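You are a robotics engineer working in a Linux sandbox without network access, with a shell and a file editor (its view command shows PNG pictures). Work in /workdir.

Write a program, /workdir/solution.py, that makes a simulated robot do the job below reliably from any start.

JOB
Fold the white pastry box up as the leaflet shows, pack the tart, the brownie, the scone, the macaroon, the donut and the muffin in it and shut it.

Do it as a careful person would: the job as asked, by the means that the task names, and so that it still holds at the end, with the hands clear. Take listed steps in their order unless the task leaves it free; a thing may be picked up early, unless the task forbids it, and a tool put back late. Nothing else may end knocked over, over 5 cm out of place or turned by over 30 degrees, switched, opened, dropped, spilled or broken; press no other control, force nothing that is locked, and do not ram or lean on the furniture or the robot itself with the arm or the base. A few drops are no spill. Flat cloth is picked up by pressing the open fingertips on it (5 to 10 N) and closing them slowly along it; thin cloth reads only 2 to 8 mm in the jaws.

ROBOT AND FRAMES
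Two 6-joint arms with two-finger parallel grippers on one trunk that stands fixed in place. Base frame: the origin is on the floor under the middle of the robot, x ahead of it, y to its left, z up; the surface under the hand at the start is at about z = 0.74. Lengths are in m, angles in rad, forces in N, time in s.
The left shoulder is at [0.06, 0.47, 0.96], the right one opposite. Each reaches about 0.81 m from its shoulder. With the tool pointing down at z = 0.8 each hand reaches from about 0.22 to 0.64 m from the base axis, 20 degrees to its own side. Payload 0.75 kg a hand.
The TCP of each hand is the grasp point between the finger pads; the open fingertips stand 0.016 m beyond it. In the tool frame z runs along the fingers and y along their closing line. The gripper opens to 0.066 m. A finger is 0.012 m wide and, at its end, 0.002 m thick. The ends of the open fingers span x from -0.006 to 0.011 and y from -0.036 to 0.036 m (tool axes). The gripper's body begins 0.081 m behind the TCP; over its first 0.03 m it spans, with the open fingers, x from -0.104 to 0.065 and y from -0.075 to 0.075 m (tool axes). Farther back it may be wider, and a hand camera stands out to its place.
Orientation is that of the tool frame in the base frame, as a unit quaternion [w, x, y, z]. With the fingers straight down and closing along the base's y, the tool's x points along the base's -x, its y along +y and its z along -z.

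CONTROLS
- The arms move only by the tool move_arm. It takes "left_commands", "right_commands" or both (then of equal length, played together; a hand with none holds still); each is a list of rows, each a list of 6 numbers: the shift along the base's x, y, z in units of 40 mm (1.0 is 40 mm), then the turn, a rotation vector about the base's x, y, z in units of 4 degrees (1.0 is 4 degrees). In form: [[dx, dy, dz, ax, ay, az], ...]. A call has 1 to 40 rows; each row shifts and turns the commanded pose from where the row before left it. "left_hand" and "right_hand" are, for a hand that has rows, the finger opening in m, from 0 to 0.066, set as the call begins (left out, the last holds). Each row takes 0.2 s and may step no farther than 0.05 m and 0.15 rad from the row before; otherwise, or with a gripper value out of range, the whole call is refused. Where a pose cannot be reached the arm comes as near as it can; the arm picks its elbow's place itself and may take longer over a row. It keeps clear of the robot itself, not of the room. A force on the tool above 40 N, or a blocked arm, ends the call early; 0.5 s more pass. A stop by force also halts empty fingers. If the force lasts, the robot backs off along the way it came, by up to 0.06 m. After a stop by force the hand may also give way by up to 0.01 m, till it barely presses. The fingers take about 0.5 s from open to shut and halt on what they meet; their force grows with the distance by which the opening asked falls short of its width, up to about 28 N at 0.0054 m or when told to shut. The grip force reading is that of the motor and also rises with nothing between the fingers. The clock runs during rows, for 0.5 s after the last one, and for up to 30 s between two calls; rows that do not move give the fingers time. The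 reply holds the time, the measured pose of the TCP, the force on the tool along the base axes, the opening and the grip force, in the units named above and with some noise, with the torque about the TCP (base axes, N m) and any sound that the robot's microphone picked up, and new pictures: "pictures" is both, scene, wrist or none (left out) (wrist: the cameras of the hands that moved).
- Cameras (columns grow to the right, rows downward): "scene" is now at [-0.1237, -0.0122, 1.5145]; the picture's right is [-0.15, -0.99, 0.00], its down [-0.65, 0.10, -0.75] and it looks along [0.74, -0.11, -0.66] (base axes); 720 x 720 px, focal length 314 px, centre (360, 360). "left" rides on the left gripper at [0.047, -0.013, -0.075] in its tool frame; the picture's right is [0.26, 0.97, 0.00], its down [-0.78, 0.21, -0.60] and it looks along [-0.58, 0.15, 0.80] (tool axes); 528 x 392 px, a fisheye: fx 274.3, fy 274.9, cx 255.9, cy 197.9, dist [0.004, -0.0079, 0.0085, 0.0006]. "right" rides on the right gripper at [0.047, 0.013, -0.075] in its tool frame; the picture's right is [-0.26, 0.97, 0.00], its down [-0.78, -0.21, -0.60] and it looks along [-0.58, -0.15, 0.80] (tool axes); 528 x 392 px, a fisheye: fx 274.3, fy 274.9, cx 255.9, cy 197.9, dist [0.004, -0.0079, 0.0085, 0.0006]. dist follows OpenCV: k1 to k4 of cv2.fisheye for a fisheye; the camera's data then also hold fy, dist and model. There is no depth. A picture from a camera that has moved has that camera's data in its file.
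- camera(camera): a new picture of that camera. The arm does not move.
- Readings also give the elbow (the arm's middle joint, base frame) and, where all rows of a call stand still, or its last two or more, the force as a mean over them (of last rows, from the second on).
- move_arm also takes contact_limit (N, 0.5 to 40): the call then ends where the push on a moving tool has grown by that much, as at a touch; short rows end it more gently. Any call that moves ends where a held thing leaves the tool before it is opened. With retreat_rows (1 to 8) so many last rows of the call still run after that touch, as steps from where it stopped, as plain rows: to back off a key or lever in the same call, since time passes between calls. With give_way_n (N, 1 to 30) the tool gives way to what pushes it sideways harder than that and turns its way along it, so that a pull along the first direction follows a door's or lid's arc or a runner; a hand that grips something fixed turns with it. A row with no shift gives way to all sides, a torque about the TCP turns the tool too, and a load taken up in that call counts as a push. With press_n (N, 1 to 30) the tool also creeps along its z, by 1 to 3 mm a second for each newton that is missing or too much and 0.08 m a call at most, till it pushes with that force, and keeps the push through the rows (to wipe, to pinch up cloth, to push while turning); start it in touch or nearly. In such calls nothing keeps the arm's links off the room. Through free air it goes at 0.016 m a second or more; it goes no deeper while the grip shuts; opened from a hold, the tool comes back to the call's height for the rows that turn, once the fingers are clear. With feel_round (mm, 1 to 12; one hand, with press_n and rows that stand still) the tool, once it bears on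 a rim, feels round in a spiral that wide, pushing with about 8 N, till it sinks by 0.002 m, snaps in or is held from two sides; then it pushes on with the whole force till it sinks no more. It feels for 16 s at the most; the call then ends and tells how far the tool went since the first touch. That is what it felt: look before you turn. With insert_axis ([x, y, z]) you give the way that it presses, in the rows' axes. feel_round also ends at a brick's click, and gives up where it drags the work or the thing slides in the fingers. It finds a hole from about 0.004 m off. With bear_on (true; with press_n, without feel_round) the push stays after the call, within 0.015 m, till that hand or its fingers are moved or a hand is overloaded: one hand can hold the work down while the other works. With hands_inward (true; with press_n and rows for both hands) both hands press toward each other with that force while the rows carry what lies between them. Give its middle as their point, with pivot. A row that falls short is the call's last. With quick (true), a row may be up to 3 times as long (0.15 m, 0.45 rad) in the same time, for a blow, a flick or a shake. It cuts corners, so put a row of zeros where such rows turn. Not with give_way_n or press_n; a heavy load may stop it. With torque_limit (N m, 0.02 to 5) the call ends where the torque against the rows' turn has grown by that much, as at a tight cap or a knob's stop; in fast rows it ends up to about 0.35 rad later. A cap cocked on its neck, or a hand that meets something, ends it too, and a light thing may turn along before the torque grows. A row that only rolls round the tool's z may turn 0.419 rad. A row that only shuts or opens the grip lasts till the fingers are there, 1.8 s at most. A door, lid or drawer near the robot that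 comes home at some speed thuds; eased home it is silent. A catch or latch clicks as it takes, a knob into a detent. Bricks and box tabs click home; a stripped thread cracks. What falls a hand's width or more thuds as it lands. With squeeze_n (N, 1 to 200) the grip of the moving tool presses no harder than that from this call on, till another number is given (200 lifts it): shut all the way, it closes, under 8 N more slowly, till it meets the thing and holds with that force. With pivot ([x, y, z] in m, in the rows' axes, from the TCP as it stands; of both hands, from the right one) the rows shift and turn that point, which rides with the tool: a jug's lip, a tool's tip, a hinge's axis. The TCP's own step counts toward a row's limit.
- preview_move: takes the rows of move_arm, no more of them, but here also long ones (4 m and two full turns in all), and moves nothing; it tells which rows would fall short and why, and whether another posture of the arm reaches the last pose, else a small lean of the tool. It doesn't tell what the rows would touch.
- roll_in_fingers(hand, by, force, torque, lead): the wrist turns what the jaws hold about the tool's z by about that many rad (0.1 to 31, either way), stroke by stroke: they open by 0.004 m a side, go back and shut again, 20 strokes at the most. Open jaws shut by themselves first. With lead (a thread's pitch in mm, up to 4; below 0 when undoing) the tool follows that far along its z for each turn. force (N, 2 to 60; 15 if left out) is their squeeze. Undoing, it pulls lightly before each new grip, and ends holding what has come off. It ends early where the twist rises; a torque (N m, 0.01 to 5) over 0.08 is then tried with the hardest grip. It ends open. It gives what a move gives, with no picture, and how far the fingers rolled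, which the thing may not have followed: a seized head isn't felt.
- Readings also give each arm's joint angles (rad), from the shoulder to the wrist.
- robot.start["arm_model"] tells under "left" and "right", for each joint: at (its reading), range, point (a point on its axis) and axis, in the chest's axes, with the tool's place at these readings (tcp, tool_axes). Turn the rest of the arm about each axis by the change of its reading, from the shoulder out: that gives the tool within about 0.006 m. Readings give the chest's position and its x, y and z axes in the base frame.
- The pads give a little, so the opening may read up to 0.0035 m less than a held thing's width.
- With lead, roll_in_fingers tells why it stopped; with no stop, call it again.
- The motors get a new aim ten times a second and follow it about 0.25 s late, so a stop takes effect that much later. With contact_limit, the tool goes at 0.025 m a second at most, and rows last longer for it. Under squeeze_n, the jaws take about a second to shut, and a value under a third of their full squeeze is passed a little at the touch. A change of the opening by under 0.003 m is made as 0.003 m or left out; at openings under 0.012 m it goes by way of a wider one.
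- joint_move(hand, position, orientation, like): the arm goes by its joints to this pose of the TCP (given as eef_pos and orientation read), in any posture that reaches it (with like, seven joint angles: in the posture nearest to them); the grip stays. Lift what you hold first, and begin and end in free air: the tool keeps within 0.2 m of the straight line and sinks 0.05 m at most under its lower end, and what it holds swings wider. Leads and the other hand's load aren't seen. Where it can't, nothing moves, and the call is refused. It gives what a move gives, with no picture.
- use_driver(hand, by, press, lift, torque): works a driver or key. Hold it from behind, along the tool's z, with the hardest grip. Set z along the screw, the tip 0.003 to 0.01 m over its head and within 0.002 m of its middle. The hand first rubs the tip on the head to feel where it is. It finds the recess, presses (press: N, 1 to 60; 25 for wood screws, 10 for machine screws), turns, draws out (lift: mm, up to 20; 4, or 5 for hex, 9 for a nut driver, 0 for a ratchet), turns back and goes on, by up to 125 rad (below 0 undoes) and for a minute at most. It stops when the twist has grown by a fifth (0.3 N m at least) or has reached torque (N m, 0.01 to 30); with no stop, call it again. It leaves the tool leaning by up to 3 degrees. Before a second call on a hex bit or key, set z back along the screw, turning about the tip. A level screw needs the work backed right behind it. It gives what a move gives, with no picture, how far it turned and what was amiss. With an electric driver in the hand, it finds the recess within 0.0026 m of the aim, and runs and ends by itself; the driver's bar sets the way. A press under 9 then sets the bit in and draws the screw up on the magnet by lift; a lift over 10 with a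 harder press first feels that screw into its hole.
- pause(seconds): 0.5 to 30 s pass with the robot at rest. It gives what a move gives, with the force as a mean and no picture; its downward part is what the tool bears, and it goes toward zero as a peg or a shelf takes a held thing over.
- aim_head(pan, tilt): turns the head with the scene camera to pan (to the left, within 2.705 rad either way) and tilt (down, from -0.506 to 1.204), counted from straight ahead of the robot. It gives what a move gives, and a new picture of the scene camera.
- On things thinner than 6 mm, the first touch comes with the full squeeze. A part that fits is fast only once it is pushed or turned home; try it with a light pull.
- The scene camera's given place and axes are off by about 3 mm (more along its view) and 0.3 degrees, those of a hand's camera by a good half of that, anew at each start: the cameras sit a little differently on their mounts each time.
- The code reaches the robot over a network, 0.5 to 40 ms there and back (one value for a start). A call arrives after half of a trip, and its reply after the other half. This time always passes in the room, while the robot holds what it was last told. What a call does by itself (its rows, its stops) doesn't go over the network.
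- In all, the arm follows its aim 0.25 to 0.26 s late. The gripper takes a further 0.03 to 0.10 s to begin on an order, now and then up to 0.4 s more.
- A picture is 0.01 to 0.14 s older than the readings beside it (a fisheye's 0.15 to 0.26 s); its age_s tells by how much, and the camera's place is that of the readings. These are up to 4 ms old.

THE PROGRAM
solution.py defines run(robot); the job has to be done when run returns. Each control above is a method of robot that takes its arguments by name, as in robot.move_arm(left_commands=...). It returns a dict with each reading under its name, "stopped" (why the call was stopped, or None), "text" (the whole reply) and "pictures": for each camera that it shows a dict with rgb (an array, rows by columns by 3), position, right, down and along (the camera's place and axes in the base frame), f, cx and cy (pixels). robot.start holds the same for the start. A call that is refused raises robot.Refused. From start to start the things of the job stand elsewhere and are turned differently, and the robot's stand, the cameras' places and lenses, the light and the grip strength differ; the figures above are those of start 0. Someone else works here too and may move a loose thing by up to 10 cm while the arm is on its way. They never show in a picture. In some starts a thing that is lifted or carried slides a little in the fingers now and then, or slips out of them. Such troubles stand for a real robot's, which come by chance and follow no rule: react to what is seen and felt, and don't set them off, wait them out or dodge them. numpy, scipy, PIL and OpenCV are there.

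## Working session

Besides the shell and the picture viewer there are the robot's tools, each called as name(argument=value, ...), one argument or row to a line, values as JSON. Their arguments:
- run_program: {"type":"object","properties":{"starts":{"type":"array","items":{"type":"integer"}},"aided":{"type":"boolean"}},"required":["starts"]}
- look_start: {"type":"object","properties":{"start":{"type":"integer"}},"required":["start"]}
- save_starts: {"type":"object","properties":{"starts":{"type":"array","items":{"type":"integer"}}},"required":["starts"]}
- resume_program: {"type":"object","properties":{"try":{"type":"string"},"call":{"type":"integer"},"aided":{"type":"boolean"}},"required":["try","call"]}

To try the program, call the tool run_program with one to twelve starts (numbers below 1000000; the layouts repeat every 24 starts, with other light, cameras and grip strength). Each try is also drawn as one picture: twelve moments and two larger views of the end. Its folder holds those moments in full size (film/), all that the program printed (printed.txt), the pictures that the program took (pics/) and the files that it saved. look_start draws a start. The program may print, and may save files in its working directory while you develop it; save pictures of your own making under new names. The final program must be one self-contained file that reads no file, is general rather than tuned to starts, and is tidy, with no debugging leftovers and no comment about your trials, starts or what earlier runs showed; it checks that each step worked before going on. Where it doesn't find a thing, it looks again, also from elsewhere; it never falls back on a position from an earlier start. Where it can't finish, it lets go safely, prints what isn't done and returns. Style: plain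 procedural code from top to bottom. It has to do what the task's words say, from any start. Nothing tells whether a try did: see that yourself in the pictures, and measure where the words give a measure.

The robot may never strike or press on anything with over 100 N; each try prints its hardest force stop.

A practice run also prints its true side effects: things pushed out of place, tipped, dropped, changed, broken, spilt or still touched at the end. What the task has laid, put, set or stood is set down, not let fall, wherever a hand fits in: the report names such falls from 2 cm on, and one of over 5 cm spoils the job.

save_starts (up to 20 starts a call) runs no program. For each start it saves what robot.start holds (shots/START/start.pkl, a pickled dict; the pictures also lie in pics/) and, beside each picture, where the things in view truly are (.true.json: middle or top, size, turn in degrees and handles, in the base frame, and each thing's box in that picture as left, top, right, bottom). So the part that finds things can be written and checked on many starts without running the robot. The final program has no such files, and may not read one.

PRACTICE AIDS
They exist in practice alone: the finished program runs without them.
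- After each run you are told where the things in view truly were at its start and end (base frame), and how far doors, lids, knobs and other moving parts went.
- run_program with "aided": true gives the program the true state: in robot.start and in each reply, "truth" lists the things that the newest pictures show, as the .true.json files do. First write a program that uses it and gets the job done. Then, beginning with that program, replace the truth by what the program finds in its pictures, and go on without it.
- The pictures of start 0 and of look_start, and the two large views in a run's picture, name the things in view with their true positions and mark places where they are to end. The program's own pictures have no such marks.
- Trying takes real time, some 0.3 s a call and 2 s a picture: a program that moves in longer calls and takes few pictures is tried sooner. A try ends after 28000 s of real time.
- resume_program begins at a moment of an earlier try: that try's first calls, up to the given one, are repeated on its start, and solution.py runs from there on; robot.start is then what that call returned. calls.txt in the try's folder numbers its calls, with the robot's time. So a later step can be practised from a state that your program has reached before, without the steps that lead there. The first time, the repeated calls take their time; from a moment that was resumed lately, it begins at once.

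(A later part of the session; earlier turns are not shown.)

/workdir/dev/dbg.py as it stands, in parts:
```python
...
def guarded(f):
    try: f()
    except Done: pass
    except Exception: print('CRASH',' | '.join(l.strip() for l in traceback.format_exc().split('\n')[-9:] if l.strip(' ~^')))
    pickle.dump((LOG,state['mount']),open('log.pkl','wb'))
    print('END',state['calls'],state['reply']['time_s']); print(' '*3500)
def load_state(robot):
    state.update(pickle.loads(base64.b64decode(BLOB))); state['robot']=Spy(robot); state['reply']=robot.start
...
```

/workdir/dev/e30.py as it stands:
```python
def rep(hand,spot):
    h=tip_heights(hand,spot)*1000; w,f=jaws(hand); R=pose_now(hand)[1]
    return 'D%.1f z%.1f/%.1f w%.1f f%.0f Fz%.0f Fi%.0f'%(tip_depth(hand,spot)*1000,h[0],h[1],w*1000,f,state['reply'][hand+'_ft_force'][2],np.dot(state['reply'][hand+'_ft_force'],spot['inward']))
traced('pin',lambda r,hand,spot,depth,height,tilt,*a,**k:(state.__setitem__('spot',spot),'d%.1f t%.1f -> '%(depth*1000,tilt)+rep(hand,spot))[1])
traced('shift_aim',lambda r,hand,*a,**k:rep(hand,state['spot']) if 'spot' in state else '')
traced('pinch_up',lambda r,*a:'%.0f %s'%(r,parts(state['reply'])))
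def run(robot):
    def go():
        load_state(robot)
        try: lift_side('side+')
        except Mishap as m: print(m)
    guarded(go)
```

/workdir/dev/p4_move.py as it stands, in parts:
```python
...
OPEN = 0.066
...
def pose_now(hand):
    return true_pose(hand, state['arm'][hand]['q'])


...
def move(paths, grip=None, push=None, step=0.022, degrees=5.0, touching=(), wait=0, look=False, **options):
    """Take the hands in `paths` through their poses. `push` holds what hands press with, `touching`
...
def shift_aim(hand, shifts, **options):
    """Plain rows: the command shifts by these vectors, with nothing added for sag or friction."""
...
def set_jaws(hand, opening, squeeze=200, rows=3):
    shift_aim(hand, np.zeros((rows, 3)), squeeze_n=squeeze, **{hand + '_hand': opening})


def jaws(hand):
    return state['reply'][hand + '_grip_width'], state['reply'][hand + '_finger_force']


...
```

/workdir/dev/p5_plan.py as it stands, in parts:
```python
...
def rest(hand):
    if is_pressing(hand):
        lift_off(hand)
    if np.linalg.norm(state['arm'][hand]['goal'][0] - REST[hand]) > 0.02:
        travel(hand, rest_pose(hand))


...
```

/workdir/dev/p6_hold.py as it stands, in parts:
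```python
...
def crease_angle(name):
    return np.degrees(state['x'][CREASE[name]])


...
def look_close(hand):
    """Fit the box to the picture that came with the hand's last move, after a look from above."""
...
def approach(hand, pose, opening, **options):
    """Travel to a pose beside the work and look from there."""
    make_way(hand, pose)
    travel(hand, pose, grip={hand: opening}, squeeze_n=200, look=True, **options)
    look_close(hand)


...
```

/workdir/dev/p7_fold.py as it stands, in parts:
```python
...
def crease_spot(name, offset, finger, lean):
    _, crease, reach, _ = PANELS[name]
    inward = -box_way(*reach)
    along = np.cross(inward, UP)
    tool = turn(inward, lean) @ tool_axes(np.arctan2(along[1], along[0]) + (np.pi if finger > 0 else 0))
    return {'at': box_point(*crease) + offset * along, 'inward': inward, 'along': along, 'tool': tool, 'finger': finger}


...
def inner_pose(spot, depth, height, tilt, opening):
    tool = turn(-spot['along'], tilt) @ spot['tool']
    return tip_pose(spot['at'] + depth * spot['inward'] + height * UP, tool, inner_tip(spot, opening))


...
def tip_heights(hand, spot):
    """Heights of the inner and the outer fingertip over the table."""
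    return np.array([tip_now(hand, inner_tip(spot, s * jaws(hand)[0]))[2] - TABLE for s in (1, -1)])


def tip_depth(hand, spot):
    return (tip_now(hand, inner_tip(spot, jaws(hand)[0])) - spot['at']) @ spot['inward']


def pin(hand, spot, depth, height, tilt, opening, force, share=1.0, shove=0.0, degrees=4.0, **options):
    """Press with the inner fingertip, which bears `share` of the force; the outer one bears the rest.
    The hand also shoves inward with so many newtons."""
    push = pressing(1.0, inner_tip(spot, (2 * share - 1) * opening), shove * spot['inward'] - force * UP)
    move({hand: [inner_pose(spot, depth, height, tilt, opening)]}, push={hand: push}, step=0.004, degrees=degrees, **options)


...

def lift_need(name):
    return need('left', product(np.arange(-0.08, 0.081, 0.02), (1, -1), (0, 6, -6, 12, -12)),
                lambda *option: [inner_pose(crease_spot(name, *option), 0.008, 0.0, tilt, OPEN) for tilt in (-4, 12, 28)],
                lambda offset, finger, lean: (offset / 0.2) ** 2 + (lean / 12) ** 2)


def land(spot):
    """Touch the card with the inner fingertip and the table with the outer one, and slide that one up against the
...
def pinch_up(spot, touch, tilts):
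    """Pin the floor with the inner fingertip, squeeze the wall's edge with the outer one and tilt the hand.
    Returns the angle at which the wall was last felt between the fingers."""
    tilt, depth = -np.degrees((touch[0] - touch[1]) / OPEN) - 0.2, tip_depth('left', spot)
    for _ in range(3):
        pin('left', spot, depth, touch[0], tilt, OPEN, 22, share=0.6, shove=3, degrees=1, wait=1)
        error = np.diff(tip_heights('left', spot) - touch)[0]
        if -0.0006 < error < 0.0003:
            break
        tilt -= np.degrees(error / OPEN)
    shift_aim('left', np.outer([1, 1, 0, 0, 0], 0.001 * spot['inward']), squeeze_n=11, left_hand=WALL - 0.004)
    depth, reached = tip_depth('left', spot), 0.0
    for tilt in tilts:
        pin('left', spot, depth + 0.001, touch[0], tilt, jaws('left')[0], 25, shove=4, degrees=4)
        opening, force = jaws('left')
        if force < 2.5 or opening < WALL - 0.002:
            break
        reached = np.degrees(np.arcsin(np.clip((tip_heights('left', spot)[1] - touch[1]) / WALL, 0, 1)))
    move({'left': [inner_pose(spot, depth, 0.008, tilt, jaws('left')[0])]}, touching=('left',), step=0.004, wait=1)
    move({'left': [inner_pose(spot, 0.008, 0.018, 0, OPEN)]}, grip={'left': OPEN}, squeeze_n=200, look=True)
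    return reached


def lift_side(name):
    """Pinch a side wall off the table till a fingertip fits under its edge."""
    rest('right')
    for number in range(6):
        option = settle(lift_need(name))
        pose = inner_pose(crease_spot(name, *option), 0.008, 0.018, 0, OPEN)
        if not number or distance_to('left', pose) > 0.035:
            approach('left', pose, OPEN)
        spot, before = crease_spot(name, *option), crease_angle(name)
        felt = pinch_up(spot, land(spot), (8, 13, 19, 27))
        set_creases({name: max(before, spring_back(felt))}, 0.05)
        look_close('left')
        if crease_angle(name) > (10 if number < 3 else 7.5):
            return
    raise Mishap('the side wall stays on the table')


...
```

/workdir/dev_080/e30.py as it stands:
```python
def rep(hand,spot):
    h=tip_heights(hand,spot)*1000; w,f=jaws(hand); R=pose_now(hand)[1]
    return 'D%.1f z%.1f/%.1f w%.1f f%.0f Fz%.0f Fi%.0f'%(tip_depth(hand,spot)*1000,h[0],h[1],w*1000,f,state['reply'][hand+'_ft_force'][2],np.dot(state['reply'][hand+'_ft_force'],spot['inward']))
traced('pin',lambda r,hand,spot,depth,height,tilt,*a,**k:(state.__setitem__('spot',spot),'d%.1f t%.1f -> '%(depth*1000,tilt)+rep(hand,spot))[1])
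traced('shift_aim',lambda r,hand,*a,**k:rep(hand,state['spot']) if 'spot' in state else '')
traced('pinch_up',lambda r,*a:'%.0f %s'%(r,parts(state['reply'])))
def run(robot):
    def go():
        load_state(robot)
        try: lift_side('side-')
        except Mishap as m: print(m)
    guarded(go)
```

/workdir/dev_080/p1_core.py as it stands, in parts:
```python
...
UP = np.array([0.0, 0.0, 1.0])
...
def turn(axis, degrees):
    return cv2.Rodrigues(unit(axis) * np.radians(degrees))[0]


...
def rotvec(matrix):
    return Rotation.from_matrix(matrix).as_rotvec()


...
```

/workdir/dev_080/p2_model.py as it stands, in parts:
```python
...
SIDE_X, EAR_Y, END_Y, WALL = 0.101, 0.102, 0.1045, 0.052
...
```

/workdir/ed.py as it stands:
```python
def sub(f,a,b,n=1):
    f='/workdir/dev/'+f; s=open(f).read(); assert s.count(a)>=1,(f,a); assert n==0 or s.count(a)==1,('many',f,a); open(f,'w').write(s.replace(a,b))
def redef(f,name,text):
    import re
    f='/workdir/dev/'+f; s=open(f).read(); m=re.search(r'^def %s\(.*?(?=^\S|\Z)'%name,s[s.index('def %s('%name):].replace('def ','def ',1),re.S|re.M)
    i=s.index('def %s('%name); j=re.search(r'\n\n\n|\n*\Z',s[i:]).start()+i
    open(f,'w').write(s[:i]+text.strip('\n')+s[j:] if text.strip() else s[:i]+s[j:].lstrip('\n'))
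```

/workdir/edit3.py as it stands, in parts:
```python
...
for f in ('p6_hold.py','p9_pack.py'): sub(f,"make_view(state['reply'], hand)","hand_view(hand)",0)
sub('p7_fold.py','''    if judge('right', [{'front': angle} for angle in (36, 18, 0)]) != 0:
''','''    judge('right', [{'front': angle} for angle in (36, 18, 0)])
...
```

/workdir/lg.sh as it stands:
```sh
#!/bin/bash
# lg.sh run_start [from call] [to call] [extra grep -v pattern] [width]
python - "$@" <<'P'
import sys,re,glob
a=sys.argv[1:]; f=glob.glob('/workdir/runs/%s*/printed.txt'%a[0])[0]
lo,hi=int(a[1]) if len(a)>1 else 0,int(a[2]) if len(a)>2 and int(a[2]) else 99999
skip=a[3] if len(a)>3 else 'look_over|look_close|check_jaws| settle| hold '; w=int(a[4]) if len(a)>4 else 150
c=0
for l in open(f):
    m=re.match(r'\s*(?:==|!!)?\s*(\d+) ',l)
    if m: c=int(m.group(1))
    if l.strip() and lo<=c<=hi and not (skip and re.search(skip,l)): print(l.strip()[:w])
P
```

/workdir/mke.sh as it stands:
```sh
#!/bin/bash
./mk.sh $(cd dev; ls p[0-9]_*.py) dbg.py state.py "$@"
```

resume_program(
  try="082_start0",
  call=88,
  aided=true,
)

```text
start 0: the program ran to its end; ended at 229 s after 50 calls; force stops 0; side effects: tart box left front ear is still touched; picture: runs/086_start0/film.png
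truly, at the start (base frame, m): white pastry box middle [0.47, 0.203, 0.741], turned 12.0 degrees; tart middle [0.448, -0.345, 0.751], turned -91.0 degrees; white pastry box inside top [0.47, 0.204, 0.742], turned 12.0 degrees; brownie middle [0.33, -0.317, 0.751], turned 6.0 degrees; scone middle [0.37, -0.136, 0.753], turned -136.0 degrees; macaroon middle [0.571, -0.08, 0.754], turned 81.0 degrees; donut middle [0.511, -0.225, 0.75], turned -161.0 degrees; muffin middle [0.486, -0.082, 0.755], turned -104.0 degrees; white pastry box left front ear middle [0.374, 0.048, 0.741], turned to -0.0 degrees (shut 90.0, open 0.0); white pastry box left side middle [0.346, 0.176, 0.741], turned to 0.0 degrees (shut 90.0, open 0.0); white pastry box front wall middle [0.498, 0.076, 0.741], turned to -0.0 degrees (shut 90.0, open 0.0); white pastry box wall top middle [0.504, 0.048, 0.741], turned to -0.0 degrees (shut 90.0, open 0.0); white pastry box inner wall middle [0.51, 0.021, 0.741], turned to -0.0 degrees (shut 90.0, open 0.0); white pastry box left back ear middle [0.318, 0.303, 0.741], turned to 0.0 degrees (shut 90.0, open 0.0)
truly, at the end (base frame, m): white pastry box middle [0.329, 0.274, 0.741], turned -10.0 degrees; tart middle [0.448, -0.345, 0.751], turned -91.0 degrees; white pastry box inside top [0.329, 0.275, 0.742], turned -10.0 degrees; brownie middle [0.33, -0.317, 0.751], turned 6.0 degrees; scone middle [0.37, -0.136, 0.753], turned -136.0 degrees; macaroon middle [0.571, -0.08, 0.754], turned 81.0 degrees; donut middle [0.511, -0.225, 0.75], turned -161.0 degrees; muffin middle [0.486, -0.082, 0.755], turned -104.0 degrees; white pastry box left back ear middle [0.232, 0.416, 0.767], turned to -41.9 degrees (shut 90.0, open 0.0); white pastry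 box left side middle [0.23, 0.291, 0.767], turned to 90.6 degrees (shut 90.0, open 0.0); white pastry box back wall middle [0.351, 0.403, 0.741], turned to -0.0 degrees (shut 90.0, open 0.0); white pastry box left lid wing middle [0.257, 0.552, 0.741], turned to 0.0 degrees (shut 90.0, open 0.0); white pastry box lid middle [0.373, 0.528, 0.741], turned to 0.0 degrees (shut 90.0, open 0.0); white pastry box right back ear middle [0.476, 0.381, 0.741], turned to 0.1 degrees (shut 90.0, open 0.0); white pastry box right lid wing middle [0.49, 0.512, 0.741], turned to 0.0 degrees (shut 90.0, open 0.0); white pastry box left front ear middle [0.194, 0.168, 0.767], turned to -29.6 degrees (shut 90.0, open 0.0)
truly, parts that move: white pastry box left front ear turns from 90 (shut) to 0 (open) degrees: -0 at the start, -41.2 to -0 on the way, -29.6 at the end; white pastry box left side turns from 90 (shut) to 0 (open) degrees: 0 at the start, 0 to 90.6 on the way, 90.6 at the end; white pastry box front wall turns from 90 (shut) to 0 (open) degrees: -0 at the start, -0 to 0.1 on the way, 0.1 at the end; white pastry box wall top turns from 90 (shut) to 0 (open) degrees: -0 at the start, -0.4 to -0 on the way, -0.4 at the end; white pastry box inner wall turns from 90 (shut) to 0 (open) degrees: -0 at the start, -0 to 0.4 on the way, 0.4 at the end; white pastry box left back ear turns from 90 (shut) to 0 (open) degrees: 0 at the start, -41.9 to 0 on the way, -41.9 at the end; white pastry box back wall turns from 90 (shut) to 0 (open) degrees: 0 at the start, 0 to 0 on the way, -0 at the end; white pastry box right side turns from 90 (shut) to 0 (open) degrees: 0 at the start, 0 to 10.3 on the way, 0 at the end
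```

```bash
cd /workdir; ./lg.sh 086 0 0 'look_over|settle| pinch_up|d8.0|d16.0' 100
```

```text
90 look_close left box(381,260,-7.3) err(-1.8,1.2,0.0) s0.0/93.7
96 pin d17.0 t-1.8 -> D18.0 z1.9/-0.3 w65.9 f0 Fz12 Fi-16
97 shift_aim D15.6 z1.6/-0.2 w56.8 f10 Fz12 Fi-10
98 pin d16.6 t8.0 -> D17.8 z1.8/8.1 w50.2 f0 Fz16 Fi-12
101 look_close left box(368,262,-8.4) err(-1.3,-0.6,-0.3) s0.4/93.5
107 pin d18.0 t-1.7 -> D20.1 z1.4/-0.5 w65.9 f0 Fz13 Fi-15
108 shift_aim D19.5 z1.5/-0.4 w61.4 f11 Fz13 Fi-13
109 pin d20.5 t8.0 -> D21.1 z1.7/7.5 w47.7 f0 Fz19 Fi-9
112 look_close left box(356,265,-8.6) err(-0.8,-0.6,-0.3) s0.6/94.0
118 pin d16.4 t-1.5 -> D18.0 z1.2/-0.4 w65.9 f0 Fz13 Fi-16
119 shift_aim D17.7 z1.6/-0.1 w59.3 f6 Fz15 Fi-12
120 pin d18.7 t8.0 -> D20.0 z1.6/7.8 w49.4 f0 Fz18 Fi-9
123 look_close left box(342,269,-9.3) err(-1.4,-0.3,-0.3) s0.3/93.9
129 pin d16.4 t-1.6 -> D17.4 z1.4/-0.2 w65.9 f1 Fz14 Fi-16
130 shift_aim D17.1 z1.4/-0.2 w59.5 f6 Fz8 Fi-8
131 pin d18.1 t8.0 -> D18.8 z1.6/9.2 w55.3 f10 Fz16 Fi-15
132 pin d18.1 t13.0 -> D19.2 z1.8/12.6 w50.0 f0 Fz16 Fi-12
135 look_close left box(327,274,-9.8) err(-1.8,-0.0,-0.1) s0.1/93.9
138 find_pastries tar(451,-341)e(3,4)0.91 sco(364,-131)e(-6,5)0.85 bro(325,-308)e(-5,9)0.85 muf(484,
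no hand can move the box
END 138 228.9
```

```bash
cd /workdir; cat > edit5.py <<'E'
from ed import *
sub('p7_fold.py',"25, shove=4, degrees=4)","22, degrees=4)")
sub('p7_fold.py',"squeeze_n=11,","squeeze_n=4.5,")
sub('p7_fold.py',"share=0.6, shove=3, degrees=1","share=0.6, degrees=1")
sub('p7_fold.py',"if force < 2.5 or opening","if force < 1.5 or opening")
E
python edit5.py; ./mke.sh e30.py
```

```text
(no output)
```

resume_program(
  try="082_start0",
  call=88,
  aided=true,
)

```text
start 0: the program ran to its end; ended at 231 s after 52 calls; force stops 0; side effects: none; picture: runs/087_start0/film.png
truly, at the start (base frame, m): white pastry box middle [0.47, 0.203, 0.741], turned 12.0 degrees; tart middle [0.448, -0.345, 0.751], turned -91.0 degrees; white pastry box inside top [0.47, 0.204, 0.742], turned 12.0 degrees; brownie middle [0.33, -0.317, 0.751], turned 6.0 degrees; scone middle [0.37, -0.136, 0.753], turned -136.0 degrees; macaroon middle [0.571, -0.08, 0.754], turned 81.0 degrees; donut middle [0.511, -0.225, 0.75], turned -161.0 degrees; muffin middle [0.486, -0.082, 0.755], turned -104.0 degrees; white pastry box left front ear middle [0.374, 0.048, 0.741], turned to -0.0 degrees (shut 90.0, open 0.0); white pastry box left side middle [0.346, 0.176, 0.741], turned to 0.0 degrees (shut 90.0, open 0.0); white pastry box front wall middle [0.498, 0.076, 0.741], turned to -0.0 degrees (shut 90.0, open 0.0); white pastry box wall top middle [0.504, 0.048, 0.741], turned to -0.0 degrees (shut 90.0, open 0.0); white pastry box inner wall middle [0.51, 0.021, 0.741], turned to -0.0 degrees (shut 90.0, open 0.0); white pastry box left back ear middle [0.318, 0.303, 0.741], turned to 0.0 degrees (shut 90.0, open 0.0)
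truly, at the end (base frame, m): white pastry box middle [0.365, 0.261, 0.741], turned -7.0 degrees; tart middle [0.448, -0.345, 0.751], turned -91.0 degrees; white pastry box inside top [0.365, 0.262, 0.742], turned -7.0 degrees; brownie middle [0.33, -0.317, 0.751], turned 6.0 degrees; scone middle [0.37, -0.136, 0.753], turned -136.0 degrees; macaroon middle [0.571, -0.08, 0.754], turned 81.0 degrees; donut middle [0.511, -0.225, 0.75], turned -161.0 degrees; muffin middle [0.486, -0.082, 0.755], turned -104.0 degrees; white pastry box right front ear middle [0.473, 0.115, 0.746], turned to 0.1 degrees (shut 90.0, open 0.0); white pastry box right side middle [0.49, 0.245, 0.746], turned to 12.1 degrees (shut 90.0, open 0.0); white pastry box front wall middle [0.348, 0.132, 0.741], turned to 0.0 degrees (shut 90.0, open 0.0); white pastry box wall top middle [0.344, 0.103, 0.741], turned to -0.4 degrees (shut 90.0, open 0.0); white pastry box inner wall middle [0.34, 0.076, 0.741], turned to 0.4 degrees (shut 90.0, open 0.0); white pastry box right back ear middle [0.507, 0.374, 0.746], turned to 0.1 degrees (shut 90.0, open 0.0); white pastry box left side middle [0.265, 0.274, 0.767], turned to 90.3 degrees (shut 90.0, open 0.0); white pastry box left front ear middle [0.229, 0.154, 0.767], turned to -41.2 degrees (shut 90.0, open 0.0)
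truly, parts that move: white pastry box left front ear turns from 90 (shut) to 0 (open) degrees: -0 at the start, -41.2 to -0 on the way, -41.2 at the end; white pastry box left side turns from 90 (shut) to 0 (open) degrees: 0 at the start, 0 to 90.3 on the way, 90.3 at the end; white pastry box front wall turns from 90 (shut) to 0 (open) degrees: -0 at the start, -0 to -0 on the way, 0 at the end; white pastry box wall top turns from 90 (shut) to 0 (open) degrees: -0 at the start, -0.4 to -0 on the way, -0.4 at the end; white pastry box inner wall turns from 90 (shut) to 0 (open) degrees: -0 at the start, -0 to 0.4 on the way, 0.4 at the end; white pastry box left back ear turns from 90 (shut) to 0 (open) degrees: 0 at the start, -41.9 to 0 on the way, -41.9 at the end; white pastry box back wall turns from 90 (shut) to 0 (open) degrees: 0 at the start, 0 to 0 on the way, 0 at the end; white pastry box right side turns from 90 (shut) to 0 (open) degrees: 0 at the start, 0 to 35.3 on the way, 12.1 at the end
```

```bash
cd /workdir; ./lg.sh 087 0 0 'look_over|settle| pinch_up|d8.0|d16.0' 100
```

```text
90 look_close left box(381,260,-7.4) err(-1.5,0.9,-0.1) s0.0/93.6
96 pin d17.0 t-1.8 -> D18.0 z1.6/-0.3 w65.9 f0 Fz12 Fi-15
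97 shift_aim D18.2 z1.7/-0.2 w64.4 f3 Fz11 Fi-13
98 pin d19.2 t8.0 -> D18.6 z1.8/10.9 w63.8 f5 Fz13 Fi-14
99 pin d19.2 t13.0 -> D18.3 z2.0/13.0 w51.3 f0 Fz16 Fi-3
102 look_close left box(376,260,-7.7) err(-1.4,-0.0,-0.2) s-0.0/93.8
108 pin d16.8 t-2.0 -> D17.2 z1.3/-0.6 w65.9 f0 Fz14 Fi-13
109 shift_aim D17.0 z1.4/-0.5 w65.0 f6 Fz14 Fi-16
110 pin d18.0 t8.0 -> D18.2 z1.9/10.5 w64.6 f5 Fz14 Fi-13
111 pin d18.0 t13.0 -> D16.8 z1.9/12.7 w49.8 f1 Fz19 Fi-1
114 look_close left box(373,260,-7.6) err(-1.0,0.4,-0.2) s0.2/93.7
120 pin d17.1 t-1.6 -> D17.7 z1.4/-0.4 w65.9 f0 Fz13 Fi-15
121 shift_aim D18.0 z1.5/0.1 w65.7 f6 Fz14 Fi-16
122 pin d19.0 t8.0 -> D18.5 z1.9/11.1 w65.2 f5 Fz15 Fi-13
123 pin d19.0 t13.0 -> D17.6 z2.0/13.4 w53.0 f0 Fz16 Fi-5
126 look_close left box(370,259,-7.7) err(-1.4,-0.1,-0.3) s0.7/93.8
132 pin d16.4 t-1.9 -> D16.8 z1.3/-0.6 w65.9 f0 Fz13 Fi-12
133 shift_aim D17.0 z1.5/-0.3 w65.2 f6 Fz13 Fi-16
134 pin d18.0 t8.0 -> D17.6 z1.7/10.6 w64.8 f4 Fz14 Fi-13
135 pin d18.0 t13.0 -> D17.6 z2.0/16.4 w64.2 f3 Fz14 Fi-13
136 pin d18.0 t19.0 -> D16.7 z1.9/22.0 w61.6 f5 Fz13 Fi-11
137 pin d18.0 t27.0 -> D17.4 z2.3/29.5 w60.6 f3 Fz12 Fi-13
140 look_close left box(363,260,-7.7) err(-1.8,-0.7,-0.2) s11.9/93.9
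END 140 230.6
```

```bash
cd /workdir; cat > edit5.py <<'E'
from ed import *
sub('p7_fold.py',"22, degrees=4)","22, degrees=4, wait=35 if tilt == 8 else 0)")
E
python edit5.py; ./mke.sh e30.py
```

```text
(no output)
```

resume_program(
  try="082_start0",
  call=88,
  aided=true,
)

```text
start 0: the program ran to its end; ended at 239 s after 40 calls; force stops 0; side effects: none; picture: runs/088_start0/film.png
truly, at the start (base frame, m): white pastry box middle [0.47, 0.203, 0.741], turned 12.0 degrees; tart middle [0.448, -0.345, 0.751], turned -91.0 degrees; white pastry box inside top [0.47, 0.204, 0.742], turned 12.0 degrees; brownie middle [0.33, -0.317, 0.751], turned 6.0 degrees; scone middle [0.37, -0.136, 0.753], turned -136.0 degrees; macaroon middle [0.571, -0.08, 0.754], turned 81.0 degrees; donut middle [0.511, -0.225, 0.75], turned -161.0 degrees; muffin middle [0.486, -0.082, 0.755], turned -104.0 degrees; white pastry box left front ear middle [0.374, 0.048, 0.741], turned to -0.0 degrees (shut 90.0, open 0.0); white pastry box left side middle [0.346, 0.176, 0.741], turned to 0.0 degrees (shut 90.0, open 0.0); white pastry box front wall middle [0.498, 0.076, 0.741], turned to -0.0 degrees (shut 90.0, open 0.0); white pastry box wall top middle [0.504, 0.048, 0.741], turned to -0.0 degrees (shut 90.0, open 0.0); white pastry box inner wall middle [0.51, 0.021, 0.741], turned to -0.0 degrees (shut 90.0, open 0.0); white pastry box left back ear middle [0.318, 0.303, 0.741], turned to 0.0 degrees (shut 90.0, open 0.0)
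truly, at the end (base frame, m): white pastry box middle [0.367, 0.262, 0.741], turned -8.0 degrees; tart middle [0.448, -0.345, 0.751], turned -91.0 degrees; white pastry box inside top [0.367, 0.263, 0.742], turned -8.0 degrees; brownie middle [0.33, -0.317, 0.751], turned 6.0 degrees; scone middle [0.37, -0.136, 0.753], turned -136.0 degrees; macaroon middle [0.571, -0.08, 0.754], turned 81.0 degrees; donut middle [0.511, -0.225, 0.75], turned -161.0 degrees; muffin middle [0.486, -0.082, 0.755], turned -104.0 degrees; white pastry box right front ear middle [0.475, 0.115, 0.747], turned to 0.1 degrees (shut 90.0, open 0.0); white pastry box right side middle [0.492, 0.245, 0.747], turned to 13.5 degrees (shut 90.0, open 0.0); white pastry box front wall middle [0.35, 0.132, 0.741], turned to 0.0 degrees (shut 90.0, open 0.0); white pastry box wall top middle [0.346, 0.104, 0.741], turned to -0.4 degrees (shut 90.0, open 0.0); white pastry box inner wall middle [0.343, 0.077, 0.741], turned to 0.4 degrees (shut 90.0, open 0.0); white pastry box right back ear middle [0.509, 0.374, 0.747], turned to 0.1 degrees (shut 90.0, open 0.0); white pastry box left side middle [0.267, 0.275, 0.767], turned to 90.3 degrees (shut 90.0, open 0.0); white pastry box left front ear middle [0.232, 0.155, 0.767], turned to -41.2 degrees (shut 90.0, open 0.0)
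truly, parts that move: white pastry box left front ear turns from 90 (shut) to 0 (open) degrees: -0 at the start, -41.2 to -0 on the way, -41.2 at the end; white pastry box left side turns from 90 (shut) to 0 (open) degrees: 0 at the start, 0 to 90.3 on the way, 90.3 at the end; white pastry box front wall turns from 90 (shut) to 0 (open) degrees: -0 at the start, -0 to -0 on the way, 0 at the end; white pastry box wall top turns from 90 (shut) to 0 (open) degrees: -0 at the start, -0.4 to -0 on the way, -0.4 at the end; white pastry box inner wall turns from 90 (shut) to 0 (open) degrees: -0 at the start, -0 to 0.4 on the way, 0.4 at the end; white pastry box left back ear turns from 90 (shut) to 0 (open) degrees: 0 at the start, -41.9 to 0 on the way, -41.9 at the end; white pastry box back wall turns from 90 (shut) to 0 (open) degrees: 0 at the start, 0 to 0 on the way, -0 at the end; white pastry box right side turns from 90 (shut) to 0 (open) degrees: 0 at the start, 0 to 37 on the way, 13.5 at the end
```

```bash
cd /workdir; ./lg.sh 088 0 0 'look_over|settle| pinch_up felt|d8.0|d16.0' 100
```

```text
90 look_close left box(381,259,-7.3) err(-1.8,0.7,-0.0) s0.0/93.6
96 pin d17.3 t-2.0 -> D17.9 z1.6/-0.4 w65.9 f0 Fz12 Fi-12
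97 shift_aim D17.4 z1.7/-0.2 w63.6 f5 Fz11 Fi-16
98 pin d18.4 t8.0 -> D18.4 z1.9/10.9 w63.1 f3 Fz12 Fi-10
99 pin d18.4 t13.0 -> D17.1 z1.8/12.4 w49.6 f0 Fz16 Fi-1
101 pinch_up 13 s-=90
102 look_close left box(376,259,-7.7) err(-1.0,-0.1,-0.3) s0.1/93.5
108 pin d17.0 t-1.9 -> D17.2 z1.5/-0.3 w65.9 f0 Fz13 Fi-15
109 shift_aim D17.5 z1.5/-0.3 w64.4 f6 Fz14 Fi-16
110 pin d18.5 t8.0 -> D18.4 z1.7/11.0 w64.0 f5 Fz12 Fi-9
111 pin d18.5 t13.0 -> D17.0 z1.9/12.2 w48.8 f0 Fz14 Fi-1
113 pinch_up 13 s-=90 fe-=-41
114 look_close left box(371,260,-7.7) err(-1.5,-0.4,-0.2) s0.9/93.5
120 pin d15.5 t-1.6 -> D16.4 z1.4/-0.5 w65.9 f0 Fz13 Fi-14
121 shift_aim D16.4 z1.4/-0.3 w65.5 f6 Fz14 Fi-15
122 pin d17.4 t8.0 -> D17.3 z1.8/11.2 w65.0 f4 Fz14 Fi-9
123 pin d17.4 t13.0 -> D17.3 z1.9/16.1 w64.4 f3 Fz13 Fi-15
124 pin d17.4 t19.0 -> D17.5 z2.1/23.0 w63.6 f4 Fz14 Fi-14
125 pin d17.4 t27.0 -> D18.0 z2.1/30.3 w62.5 f5 Fz12 Fi-13
127 pinch_up 36 s+=14 s-=90 fe-=-41
128 look_close left box(365,262,-7.7) err(-2.1,0.6,-0.1) s13.3/93.8
END 128 238.6
```

```bash
cd /workdir; cat > edit5.py <<'E'
from ed import *
sub('p7_fold.py',"def lift_need(name):",'''def lift_spot(name, offset, finger, lean):
    """The hand is turned a little, so that the fingertip meets the card with its lowest corner."""
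    spot = crease_spot(name, offset, finger, lean)
    low = -np.sign(spot['tool'][2, 0]) * spot['tool'][:, 0] * [1, 1, 0]
    return dict(spot, tool=turn(np.cross(low, spot['inward']), 4) @ spot['tool'])


def lift_need(name):''')
sub('p7_fold.py',"(0, 6, -6, 12, -12)),\n                lambda *option: [inner_pose(crease_spot(","(5, -5, 12, -12)),\n                lambda *option: [inner_pose(lift_spot(")
sub('p7_fold.py',"pose = inner_pose(crease_spot(name, *option), 0.008, 0.018, 0, OPEN)","pose = inner_pose(lift_spot(name, *option), 0.008, 0.018, 0, OPEN)")
sub('p7_fold.py',"spot, before = crease_spot(name, *option), crease_angle(name)\n        felt","spot, before = lift_spot(name, *option), crease_angle(name)\n        felt")
E
python edit5.py; ./mke.sh e30.py
```

```text
(no output)
```

resume_program(
  try="082_start0",
  call=88,
  aided=true,
)

```text
start 0: the program ran to its end; ended at 289 s after 68 calls; force stops 0; side effects: none; picture: runs/089_start0/film.png
truly, at the start (base frame, m): white pastry box middle [0.47, 0.203, 0.741], turned 12.0 degrees; tart middle [0.448, -0.345, 0.751], turned -91.0 degrees; white pastry box inside top [0.47, 0.204, 0.742], turned 12.0 degrees; brownie middle [0.33, -0.317, 0.751], turned 6.0 degrees; scone middle [0.37, -0.136, 0.753], turned -136.0 degrees; macaroon middle [0.571, -0.08, 0.754], turned 81.0 degrees; donut middle [0.511, -0.225, 0.75], turned -161.0 degrees; muffin middle [0.486, -0.082, 0.755], turned -104.0 degrees; white pastry box left front ear middle [0.374, 0.048, 0.741], turned to -0.0 degrees (shut 90.0, open 0.0); white pastry box left side middle [0.346, 0.176, 0.741], turned to 0.0 degrees (shut 90.0, open 0.0); white pastry box front wall middle [0.498, 0.076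, 0.741], turned to -0.0 degrees (shut 90.0, open 0.0); white pastry box wall top middle [0.504, 0.048, 0.741], turned to -0.0 degrees (shut 90.0, open 0.0); white pastry box inner wall middle [0.51, 0.021, 0.741], turned to -0.0 degrees (shut 90.0, open 0.0); white pastry box left back ear middle [0.318, 0.303, 0.741], turned to 0.0 degrees (shut 90.0, open 0.0)
truly, at the end (base frame, m): white pastry box middle [0.358, 0.266, 0.741], turned -10.0 degrees; tart middle [0.448, -0.345, 0.751], turned -91.0 degrees; white pastry box inside top [0.358, 0.267, 0.742], turned -10.0 degrees; brownie middle [0.33, -0.317, 0.751], turned 6.0 degrees; scone middle [0.37, -0.136, 0.753], turned -136.0 degrees; macaroon middle [0.571, -0.08, 0.754], turned 81.0 degrees; donut middle [0.511, -0.225, 0.75], turned -161.0 degrees; muffin middle [0.486, -0.082, 0.755], turned -104.0 degrees; white pastry box right side middle [0.483, 0.243, 0.741], turned to 0.0 degrees (shut 90.0, open 0.0); white pastry box right front ear middle [0.459, 0.114, 0.741], turned to 0.1 degrees (shut 90.0, open 0.0); white pastry box front wall middle [0.334, 0.137, 0.741], turned to 0.0 degrees (shut 90.0, open 0.0); white pastry box wall top middle [0.329, 0.11, 0.741], turned to -0.4 degrees (shut 90.0, open 0.0); white pastry box inner wall middle [0.324, 0.082, 0.741], turned to 0.4 degrees (shut 90.0, open 0.0); white pastry box right back ear middle [0.506, 0.371, 0.741], turned to 0.1 degrees (shut 90.0, open 0.0); white pastry box back wall middle [0.381, 0.395, 0.741], turned to -0.0 degrees (shut 90.0, open 0.0); white pastry box left side middle [0.259, 0.284, 0.767], turned to 90.3 degrees (shut 90.0, open 0.0)
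truly, parts that move: white pastry box left front ear turns from 90 (shut) to 0 (open) degrees: -0 at the start, -41.2 to -0 on the way, -41.2 at the end; white pastry box left side turns from 90 (shut) to 0 (open) degrees: 0 at the start, 0 to 90.3 on the way, 90.3 at the end; white pastry box front wall turns from 90 (shut) to 0 (open) degrees: -0 at the start, -0 to 0.1 on the way, 0 at the end; white pastry box wall top turns from 90 (shut) to 0 (open) degrees: -0 at the start, -0.4 to -0 on the way, -0.4 at the end; white pastry box inner wall turns from 90 (shut) to 0 (open) degrees: -0 at the start, -0 to 0.4 on the way, 0.4 at the end; white pastry box left back ear turns from 90 (shut) to 0 (open) degrees: 0 at the start, -41.9 to 0 on the way, -41.9 at the end; white pastry box back wall turns from 90 (shut) to 0 (open) degrees: 0 at the start, 0 to 0 on the way, -0 at the end; white pastry box right side turns from 90 (shut) to 0 (open) degrees: 0 at the start, 0 to 0.5 on the way, 0 at the end
```

```bash
cd /workdir; ./lg.sh 089 0 0 'look_over| pinch_up felt|d8.0|d16.0' 100
```

```text
88 settle [-0.  1. -5.]
90 look_close left box(381,262,-7.2) err(-2.2,3.8,0.2) s0.0/93.6
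96 pin d16.8 t-1.6 -> D17.7 z1.7/0.1 w65.9 f0 Fz13 Fi-15
97 shift_aim D18.6 z1.7/0.3 w63.5 f5 Fz11 Fi-15
98 pin d19.6 t8.0 -> D18.3 z2.0/8.1 w47.3 f0 Fz14 Fi3
100 pinch_up 0 s-=90
101 look_close left box(374,259,-8.1) err(-1.6,-1.3,-0.1) s0.2/93.4
101 settle [-0.  1. -5.]
107 pin d18.1 t-1.8 -> D18.4 z1.8/-0.3 w65.9 f0 Fz13 Fi-12
108 shift_aim D18.4 z1.5/-0.2 w64.4 f4 Fz12 Fi-16
109 pin d19.4 t8.0 -> D18.0 z1.8/7.8 w48.3 f0 Fz14 Fi1
111 pinch_up 0 s-=90
112 look_close left box(370,262,-8.6) err(-1.5,-0.1,0.0) s0.2/93.2
112 settle [-0.1  1.  -5. ]
118 pin d15.9 t-1.6 -> D17.1 z1.5/-0.2 w65.9 f0 Fz13 Fi-13
119 shift_aim D17.8 z1.5/0.0 w64.6 f5 Fz12 Fi-16
120 pin d18.8 t8.0 -> D16.9 z1.5/7.6 w48.6 f0 Fz16 Fi-1
122 pinch_up 0 s-=90
123 look_close left box(367,263,-9.0) err(-1.4,-0.2,0.0) s0.3/93.6
123 settle [-0.1  1.  -5. ]
129 pin d15.7 t-1.5 -> D16.4 z1.4/-0.2 w65.4 f0 Fz15 Fi-14
130 shift_aim D17.1 z1.2/0.1 w65.0 f5 Fz14 Fi-16
131 pin d18.1 t8.0 -> D16.0 z1.6/8.0 w48.6 f0 Fz16 Fi-2
133 pinch_up 0 s-=90
134 look_close left box(364,264,-9.4) err(-1.6,-0.0,0.0) s0.0/93.8
134 settle [-0.1  1.  -5. ]
140 pin d15.9 t-1.7 -> D16.4 z1.3/-0.6 w65.5 f0 Fz16 Fi-10
141 shift_aim D15.8 z1.1/-0.0 w64.0 f4 Fz14 Fi-16
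142 pin d16.8 t8.0 -> D15.1 z1.8/7.7 w47.3 f0 Fz15 Fi-0
144 pinch_up 0 s-=90
145 look_close left box(363,263,-10.0) err(-0.6,-0.9,-0.2) s-0.3/93.9
145 settle [-0.1  1.  -5. ]
151 pin d17.9 t-1.7 -> D18.3 z1.3/-0.3 w65.9 f0 Fz13 Fi-14
152 shift_aim D19.5 z1.2/-0.3 w63.5 f3 Fz15 Fi-14
153 pin d20.5 t8.0 -> D18.6 z1.6/7.7 w47.3 f0 Fz14 Fi1
155 pinch_up 0 s-=90
156 look_close left box(357,264,-10.6) err(-1.1,-1.5,-0.2) s0.0/94.3
the side wall stays on the table
END 156 288.5
```

```bash
cd /workdir; cat > edit5.py <<'E'
from ed import *
redef('p7_fold.py','lift_spot','''def lift_spot(name, offset, finger, lean, twist=0):
    spot = crease_spot(name, offset, finger, lean)
    return dict(spot, tool=turn(UP, twist) @ spot['tool'])
''')
sub('p7_fold.py',"(5, -5, 12, -12)),\n                lambda *option: [inner_pose(lift_spot(","(0, 6, -6, 12, -12)),\n                lambda *option: [inner_pose(crease_spot(")
E
python edit5.py; cat > dev/e32.py <<'E'
def trial(name,finger,lean,twist):
    spot=lift_spot(name,0.0,finger,lean,twist)
    move({'left':[inner_pose(spot,0.008,0.018,0,OPEN)]},look=True); look_close('left')
    spot=lift_spot(name,0.0,finger,lean,twist)
    touch=land(spot)
    tilt, depth = -np.degrees((touch[0] - touch[1]) / OPEN) - 0.2, tip_depth('left', spot)
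    for _ in range(3):
        pin('left', spot, depth, touch[0], tilt, OPEN, 22, share=0.6, degrees=1, wait=1)
        error = np.diff(tip_heights('left', spot) - touch)[0]
        if -0.0006 < error < 0.0003: break
        tilt -= np.degrees(error / OPEN)
    shift_aim('left', np.outer([1, 1, 0, 0, 0], 0.001 * spot['inward']), squeeze_n=8, left_hand=WALL - 0.004)
    R=pose_now('left')[1]; e=np.degrees(rotvec(R@spot['tool'].T))
    depth=tip_depth('left', spot); out='L%d Y%d touch %.1f/%.1f real lean %.1f yaw %.1f w%.1f:'%(lean,twist,*(touch*1000),e@spot['inward']+lean,e[2]+twist,jaws('left')[0]*1000)
    for tilt in (0.5,2.5,4.5,6,7.5):
        pin('left', spot, depth + 0.001, touch[0], tilt, jaws('left')[0], 22)
        if jaws('left')[1]<1.5 or jaws('left')[0]<0.05: out+=' lost'; break
        out+=' %.1f'%np.degrees(np.arcsin((tip_heights('left', spot)[1] - touch[1]) / WALL))
    e=np.degrees(rotvec(pose_now('left')[1]@spot['tool'].T)); out+=' | lean %.1f yaw %.1f'%(e@spot['inward']+lean,e[2]+twist)
    print('TRIAL',out)
    set_jaws('left',OPEN)
    move({'left': [inner_pose(spot, 0.008, 0.018, 0, OPEN)]},touching=('left',))
def run(robot):
    def go():
        load_state(robot); rest('right')
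        approach('left',inner_pose(crease_spot('side+',0.0,1,0),0.008,0.018,0,OPEN),OPEN)
        for l,y in ((0,0),(-3,0),(3,0),(0,-3),(0,3),(-6,0),(6,0)): trial('side+',1,l,y)
    guarded(go)
E
./mke.sh e32.py
```

```text
(no output)
```

resume_program(
  try="082_start0",
  call=88,
  aided=true,
)

```text
start 0: the program ran to its end; ended at 289 s after 114 calls; force stops 0; side effects: tart box left front ear is still touched; picture: runs/090_start0/film.png
truly, at the start (base frame, m): white pastry box middle [0.47, 0.203, 0.741], turned 12.0 degrees; tart middle [0.448, -0.345, 0.751], turned -91.0 degrees; white pastry box inside top [0.47, 0.204, 0.742], turned 12.0 degrees; brownie middle [0.33, -0.317, 0.751], turned 6.0 degrees; scone middle [0.37, -0.136, 0.753], turned -136.0 degrees; macaroon middle [0.571, -0.08, 0.754], turned 81.0 degrees; donut middle [0.511, -0.225, 0.75], turned -161.0 degrees; muffin middle [0.486, -0.082, 0.755], turned -104.0 degrees; white pastry box left front ear middle [0.374, 0.048, 0.741], turned to -0.0 degrees (shut 90.0, open 0.0); white pastry box left side middle [0.346, 0.176, 0.741], turned to 0.0 degrees (shut 90.0, open 0.0); white pastry box front wall middle [0.498, 0.076, 0.741], turned to -0.0 degrees (shut 90.0, open 0.0); white pastry box wall top middle [0.504, 0.048, 0.741], turned to -0.0 degrees (shut 90.0, open 0.0); white pastry box inner wall middle [0.51, 0.021, 0.741], turned to -0.0 degrees (shut 90.0, open 0.0); white pastry box left back ear middle [0.318, 0.303, 0.741], turned to 0.0 degrees (shut 90.0, open 0.0)
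truly, at the end (base frame, m): white pastry box middle [0.318, 0.282, 0.741], turned -13.0 degrees; tart middle [0.448, -0.345, 0.751], turned -91.0 degrees; white pastry box inside top [0.318, 0.283, 0.742], turned -13.0 degrees; brownie middle [0.33, -0.317, 0.751], turned 6.0 degrees; scone middle [0.37, -0.136, 0.753], turned -136.0 degrees; macaroon middle [0.571, -0.08, 0.754], turned 81.0 degrees; donut middle [0.511, -0.225, 0.75], turned -161.0 degrees; muffin middle [0.486, -0.082, 0.755], turned -104.0 degrees; white pastry box right side middle [0.441, 0.254, 0.741], turned to 0.0 degrees (shut 90.0, open 0.0); white pastry box right front ear middle [0.412, 0.126, 0.741], turned to 0.1 degrees (shut 90.0, open 0.0); white pastry box right back ear middle [0.47, 0.381, 0.741], turned to 0.1 degrees (shut 90.0, open 0.0); white pastry box front wall middle [0.288, 0.155, 0.741], turned to 0.0 degrees (shut 90.0, open 0.0); white pastry box back wall middle [0.347, 0.41, 0.741], turned to -0.0 degrees (shut 90.0, open 0.0); white pastry box wall top middle [0.282, 0.127, 0.741], turned to -0.4 degrees (shut 90.0, open 0.0); white pastry box inner wall middle [0.276, 0.1, 0.741], turned to 0.4 degrees (shut 90.0, open 0.0); white pastry box left side middle [0.219, 0.305, 0.767], turned to 90.8 degrees (shut 90.0, open 0.0)
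truly, parts that move: white pastry box left front ear turns from 90 (shut) to 0 (open) degrees: -0 at the start, -41.2 to -0 on the way, -41.2 at the end; white pastry box left side turns from 90 (shut) to 0 (open) degrees: 0 at the start, 0 to 90.8 on the way, 90.8 at the end; white pastry box front wall turns from 90 (shut) to 0 (open) degrees: -0 at the start, -0 to 0.1 on the way, 0 at the end; white pastry box wall top turns from 90 (shut) to 0 (open) degrees: -0 at the start, -0.4 to -0 on the way, -0.4 at the end; white pastry box inner wall turns from 90 (shut) to 0 (open) degrees: -0 at the start, -0 to 0.4 on the way, 0.4 at the end; white pastry box left back ear turns from 90 (shut) to 0 (open) degrees: 0 at the start, -41.9 to 0 on the way, -41.9 at the end; white pastry box back wall turns from 90 (shut) to 0 (open) degrees: 0 at the start, 0 to 0 on the way, -0 at the end; white pastry box right side turns from 90 (shut) to 0 (open) degrees: 0 at the start, 0 to 11.9 on the way, 0 at the end
```

```bash
cd /workdir; grep -E 'TRIAL|CRASH' runs/090*/printed.txt
```

```text
TRIAL L0 Y0 touch 1.5/-0.5 real lean -0.4 yaw -0.4 w61.7: 2.8 5.8 8.4 9.8 11.6 | lean 0.0 yaw -0.3
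TRIAL L-3 Y0 touch 1.4/-0.2 real lean -3.1 yaw -0.1 w64.6: 3.2 5.4 8.0 10.3 11.4 | lean -2.7 yaw -0.1
TRIAL L3 Y0 touch 1.5/-0.7 real lean 2.8 yaw -0.5 w61.0: 3.1 5.3 7.8 9.9 11.5 | lean 3.0 yaw -0.4
TRIAL L0 Y-3 touch 1.7/-0.6 real lean -0.2 yaw -3.4 w58.7: 3.4 5.5 7.6 9.6 11.2 | lean 0.2 yaw -3.0
TRIAL L0 Y3 touch 1.5/-0.3 real lean -0.1 yaw 3.0 w65.5: 3.2 5.8 8.4 10.3 lost | lean -0.3 yaw 2.9
TRIAL L-6 Y0 touch 1.3/-0.3 real lean -6.0 yaw 0.3 w65.7: 2.9 5.4 8.2 10.2 12.0 | lean -5.8 yaw 0.3
TRIAL L6 Y0 touch 1.2/-0.5 real lean 5.7 yaw -0.2 w64.4: 3.3 5.5 8.8 10.7 12.1 | lean 6.1 yaw -0.1
```

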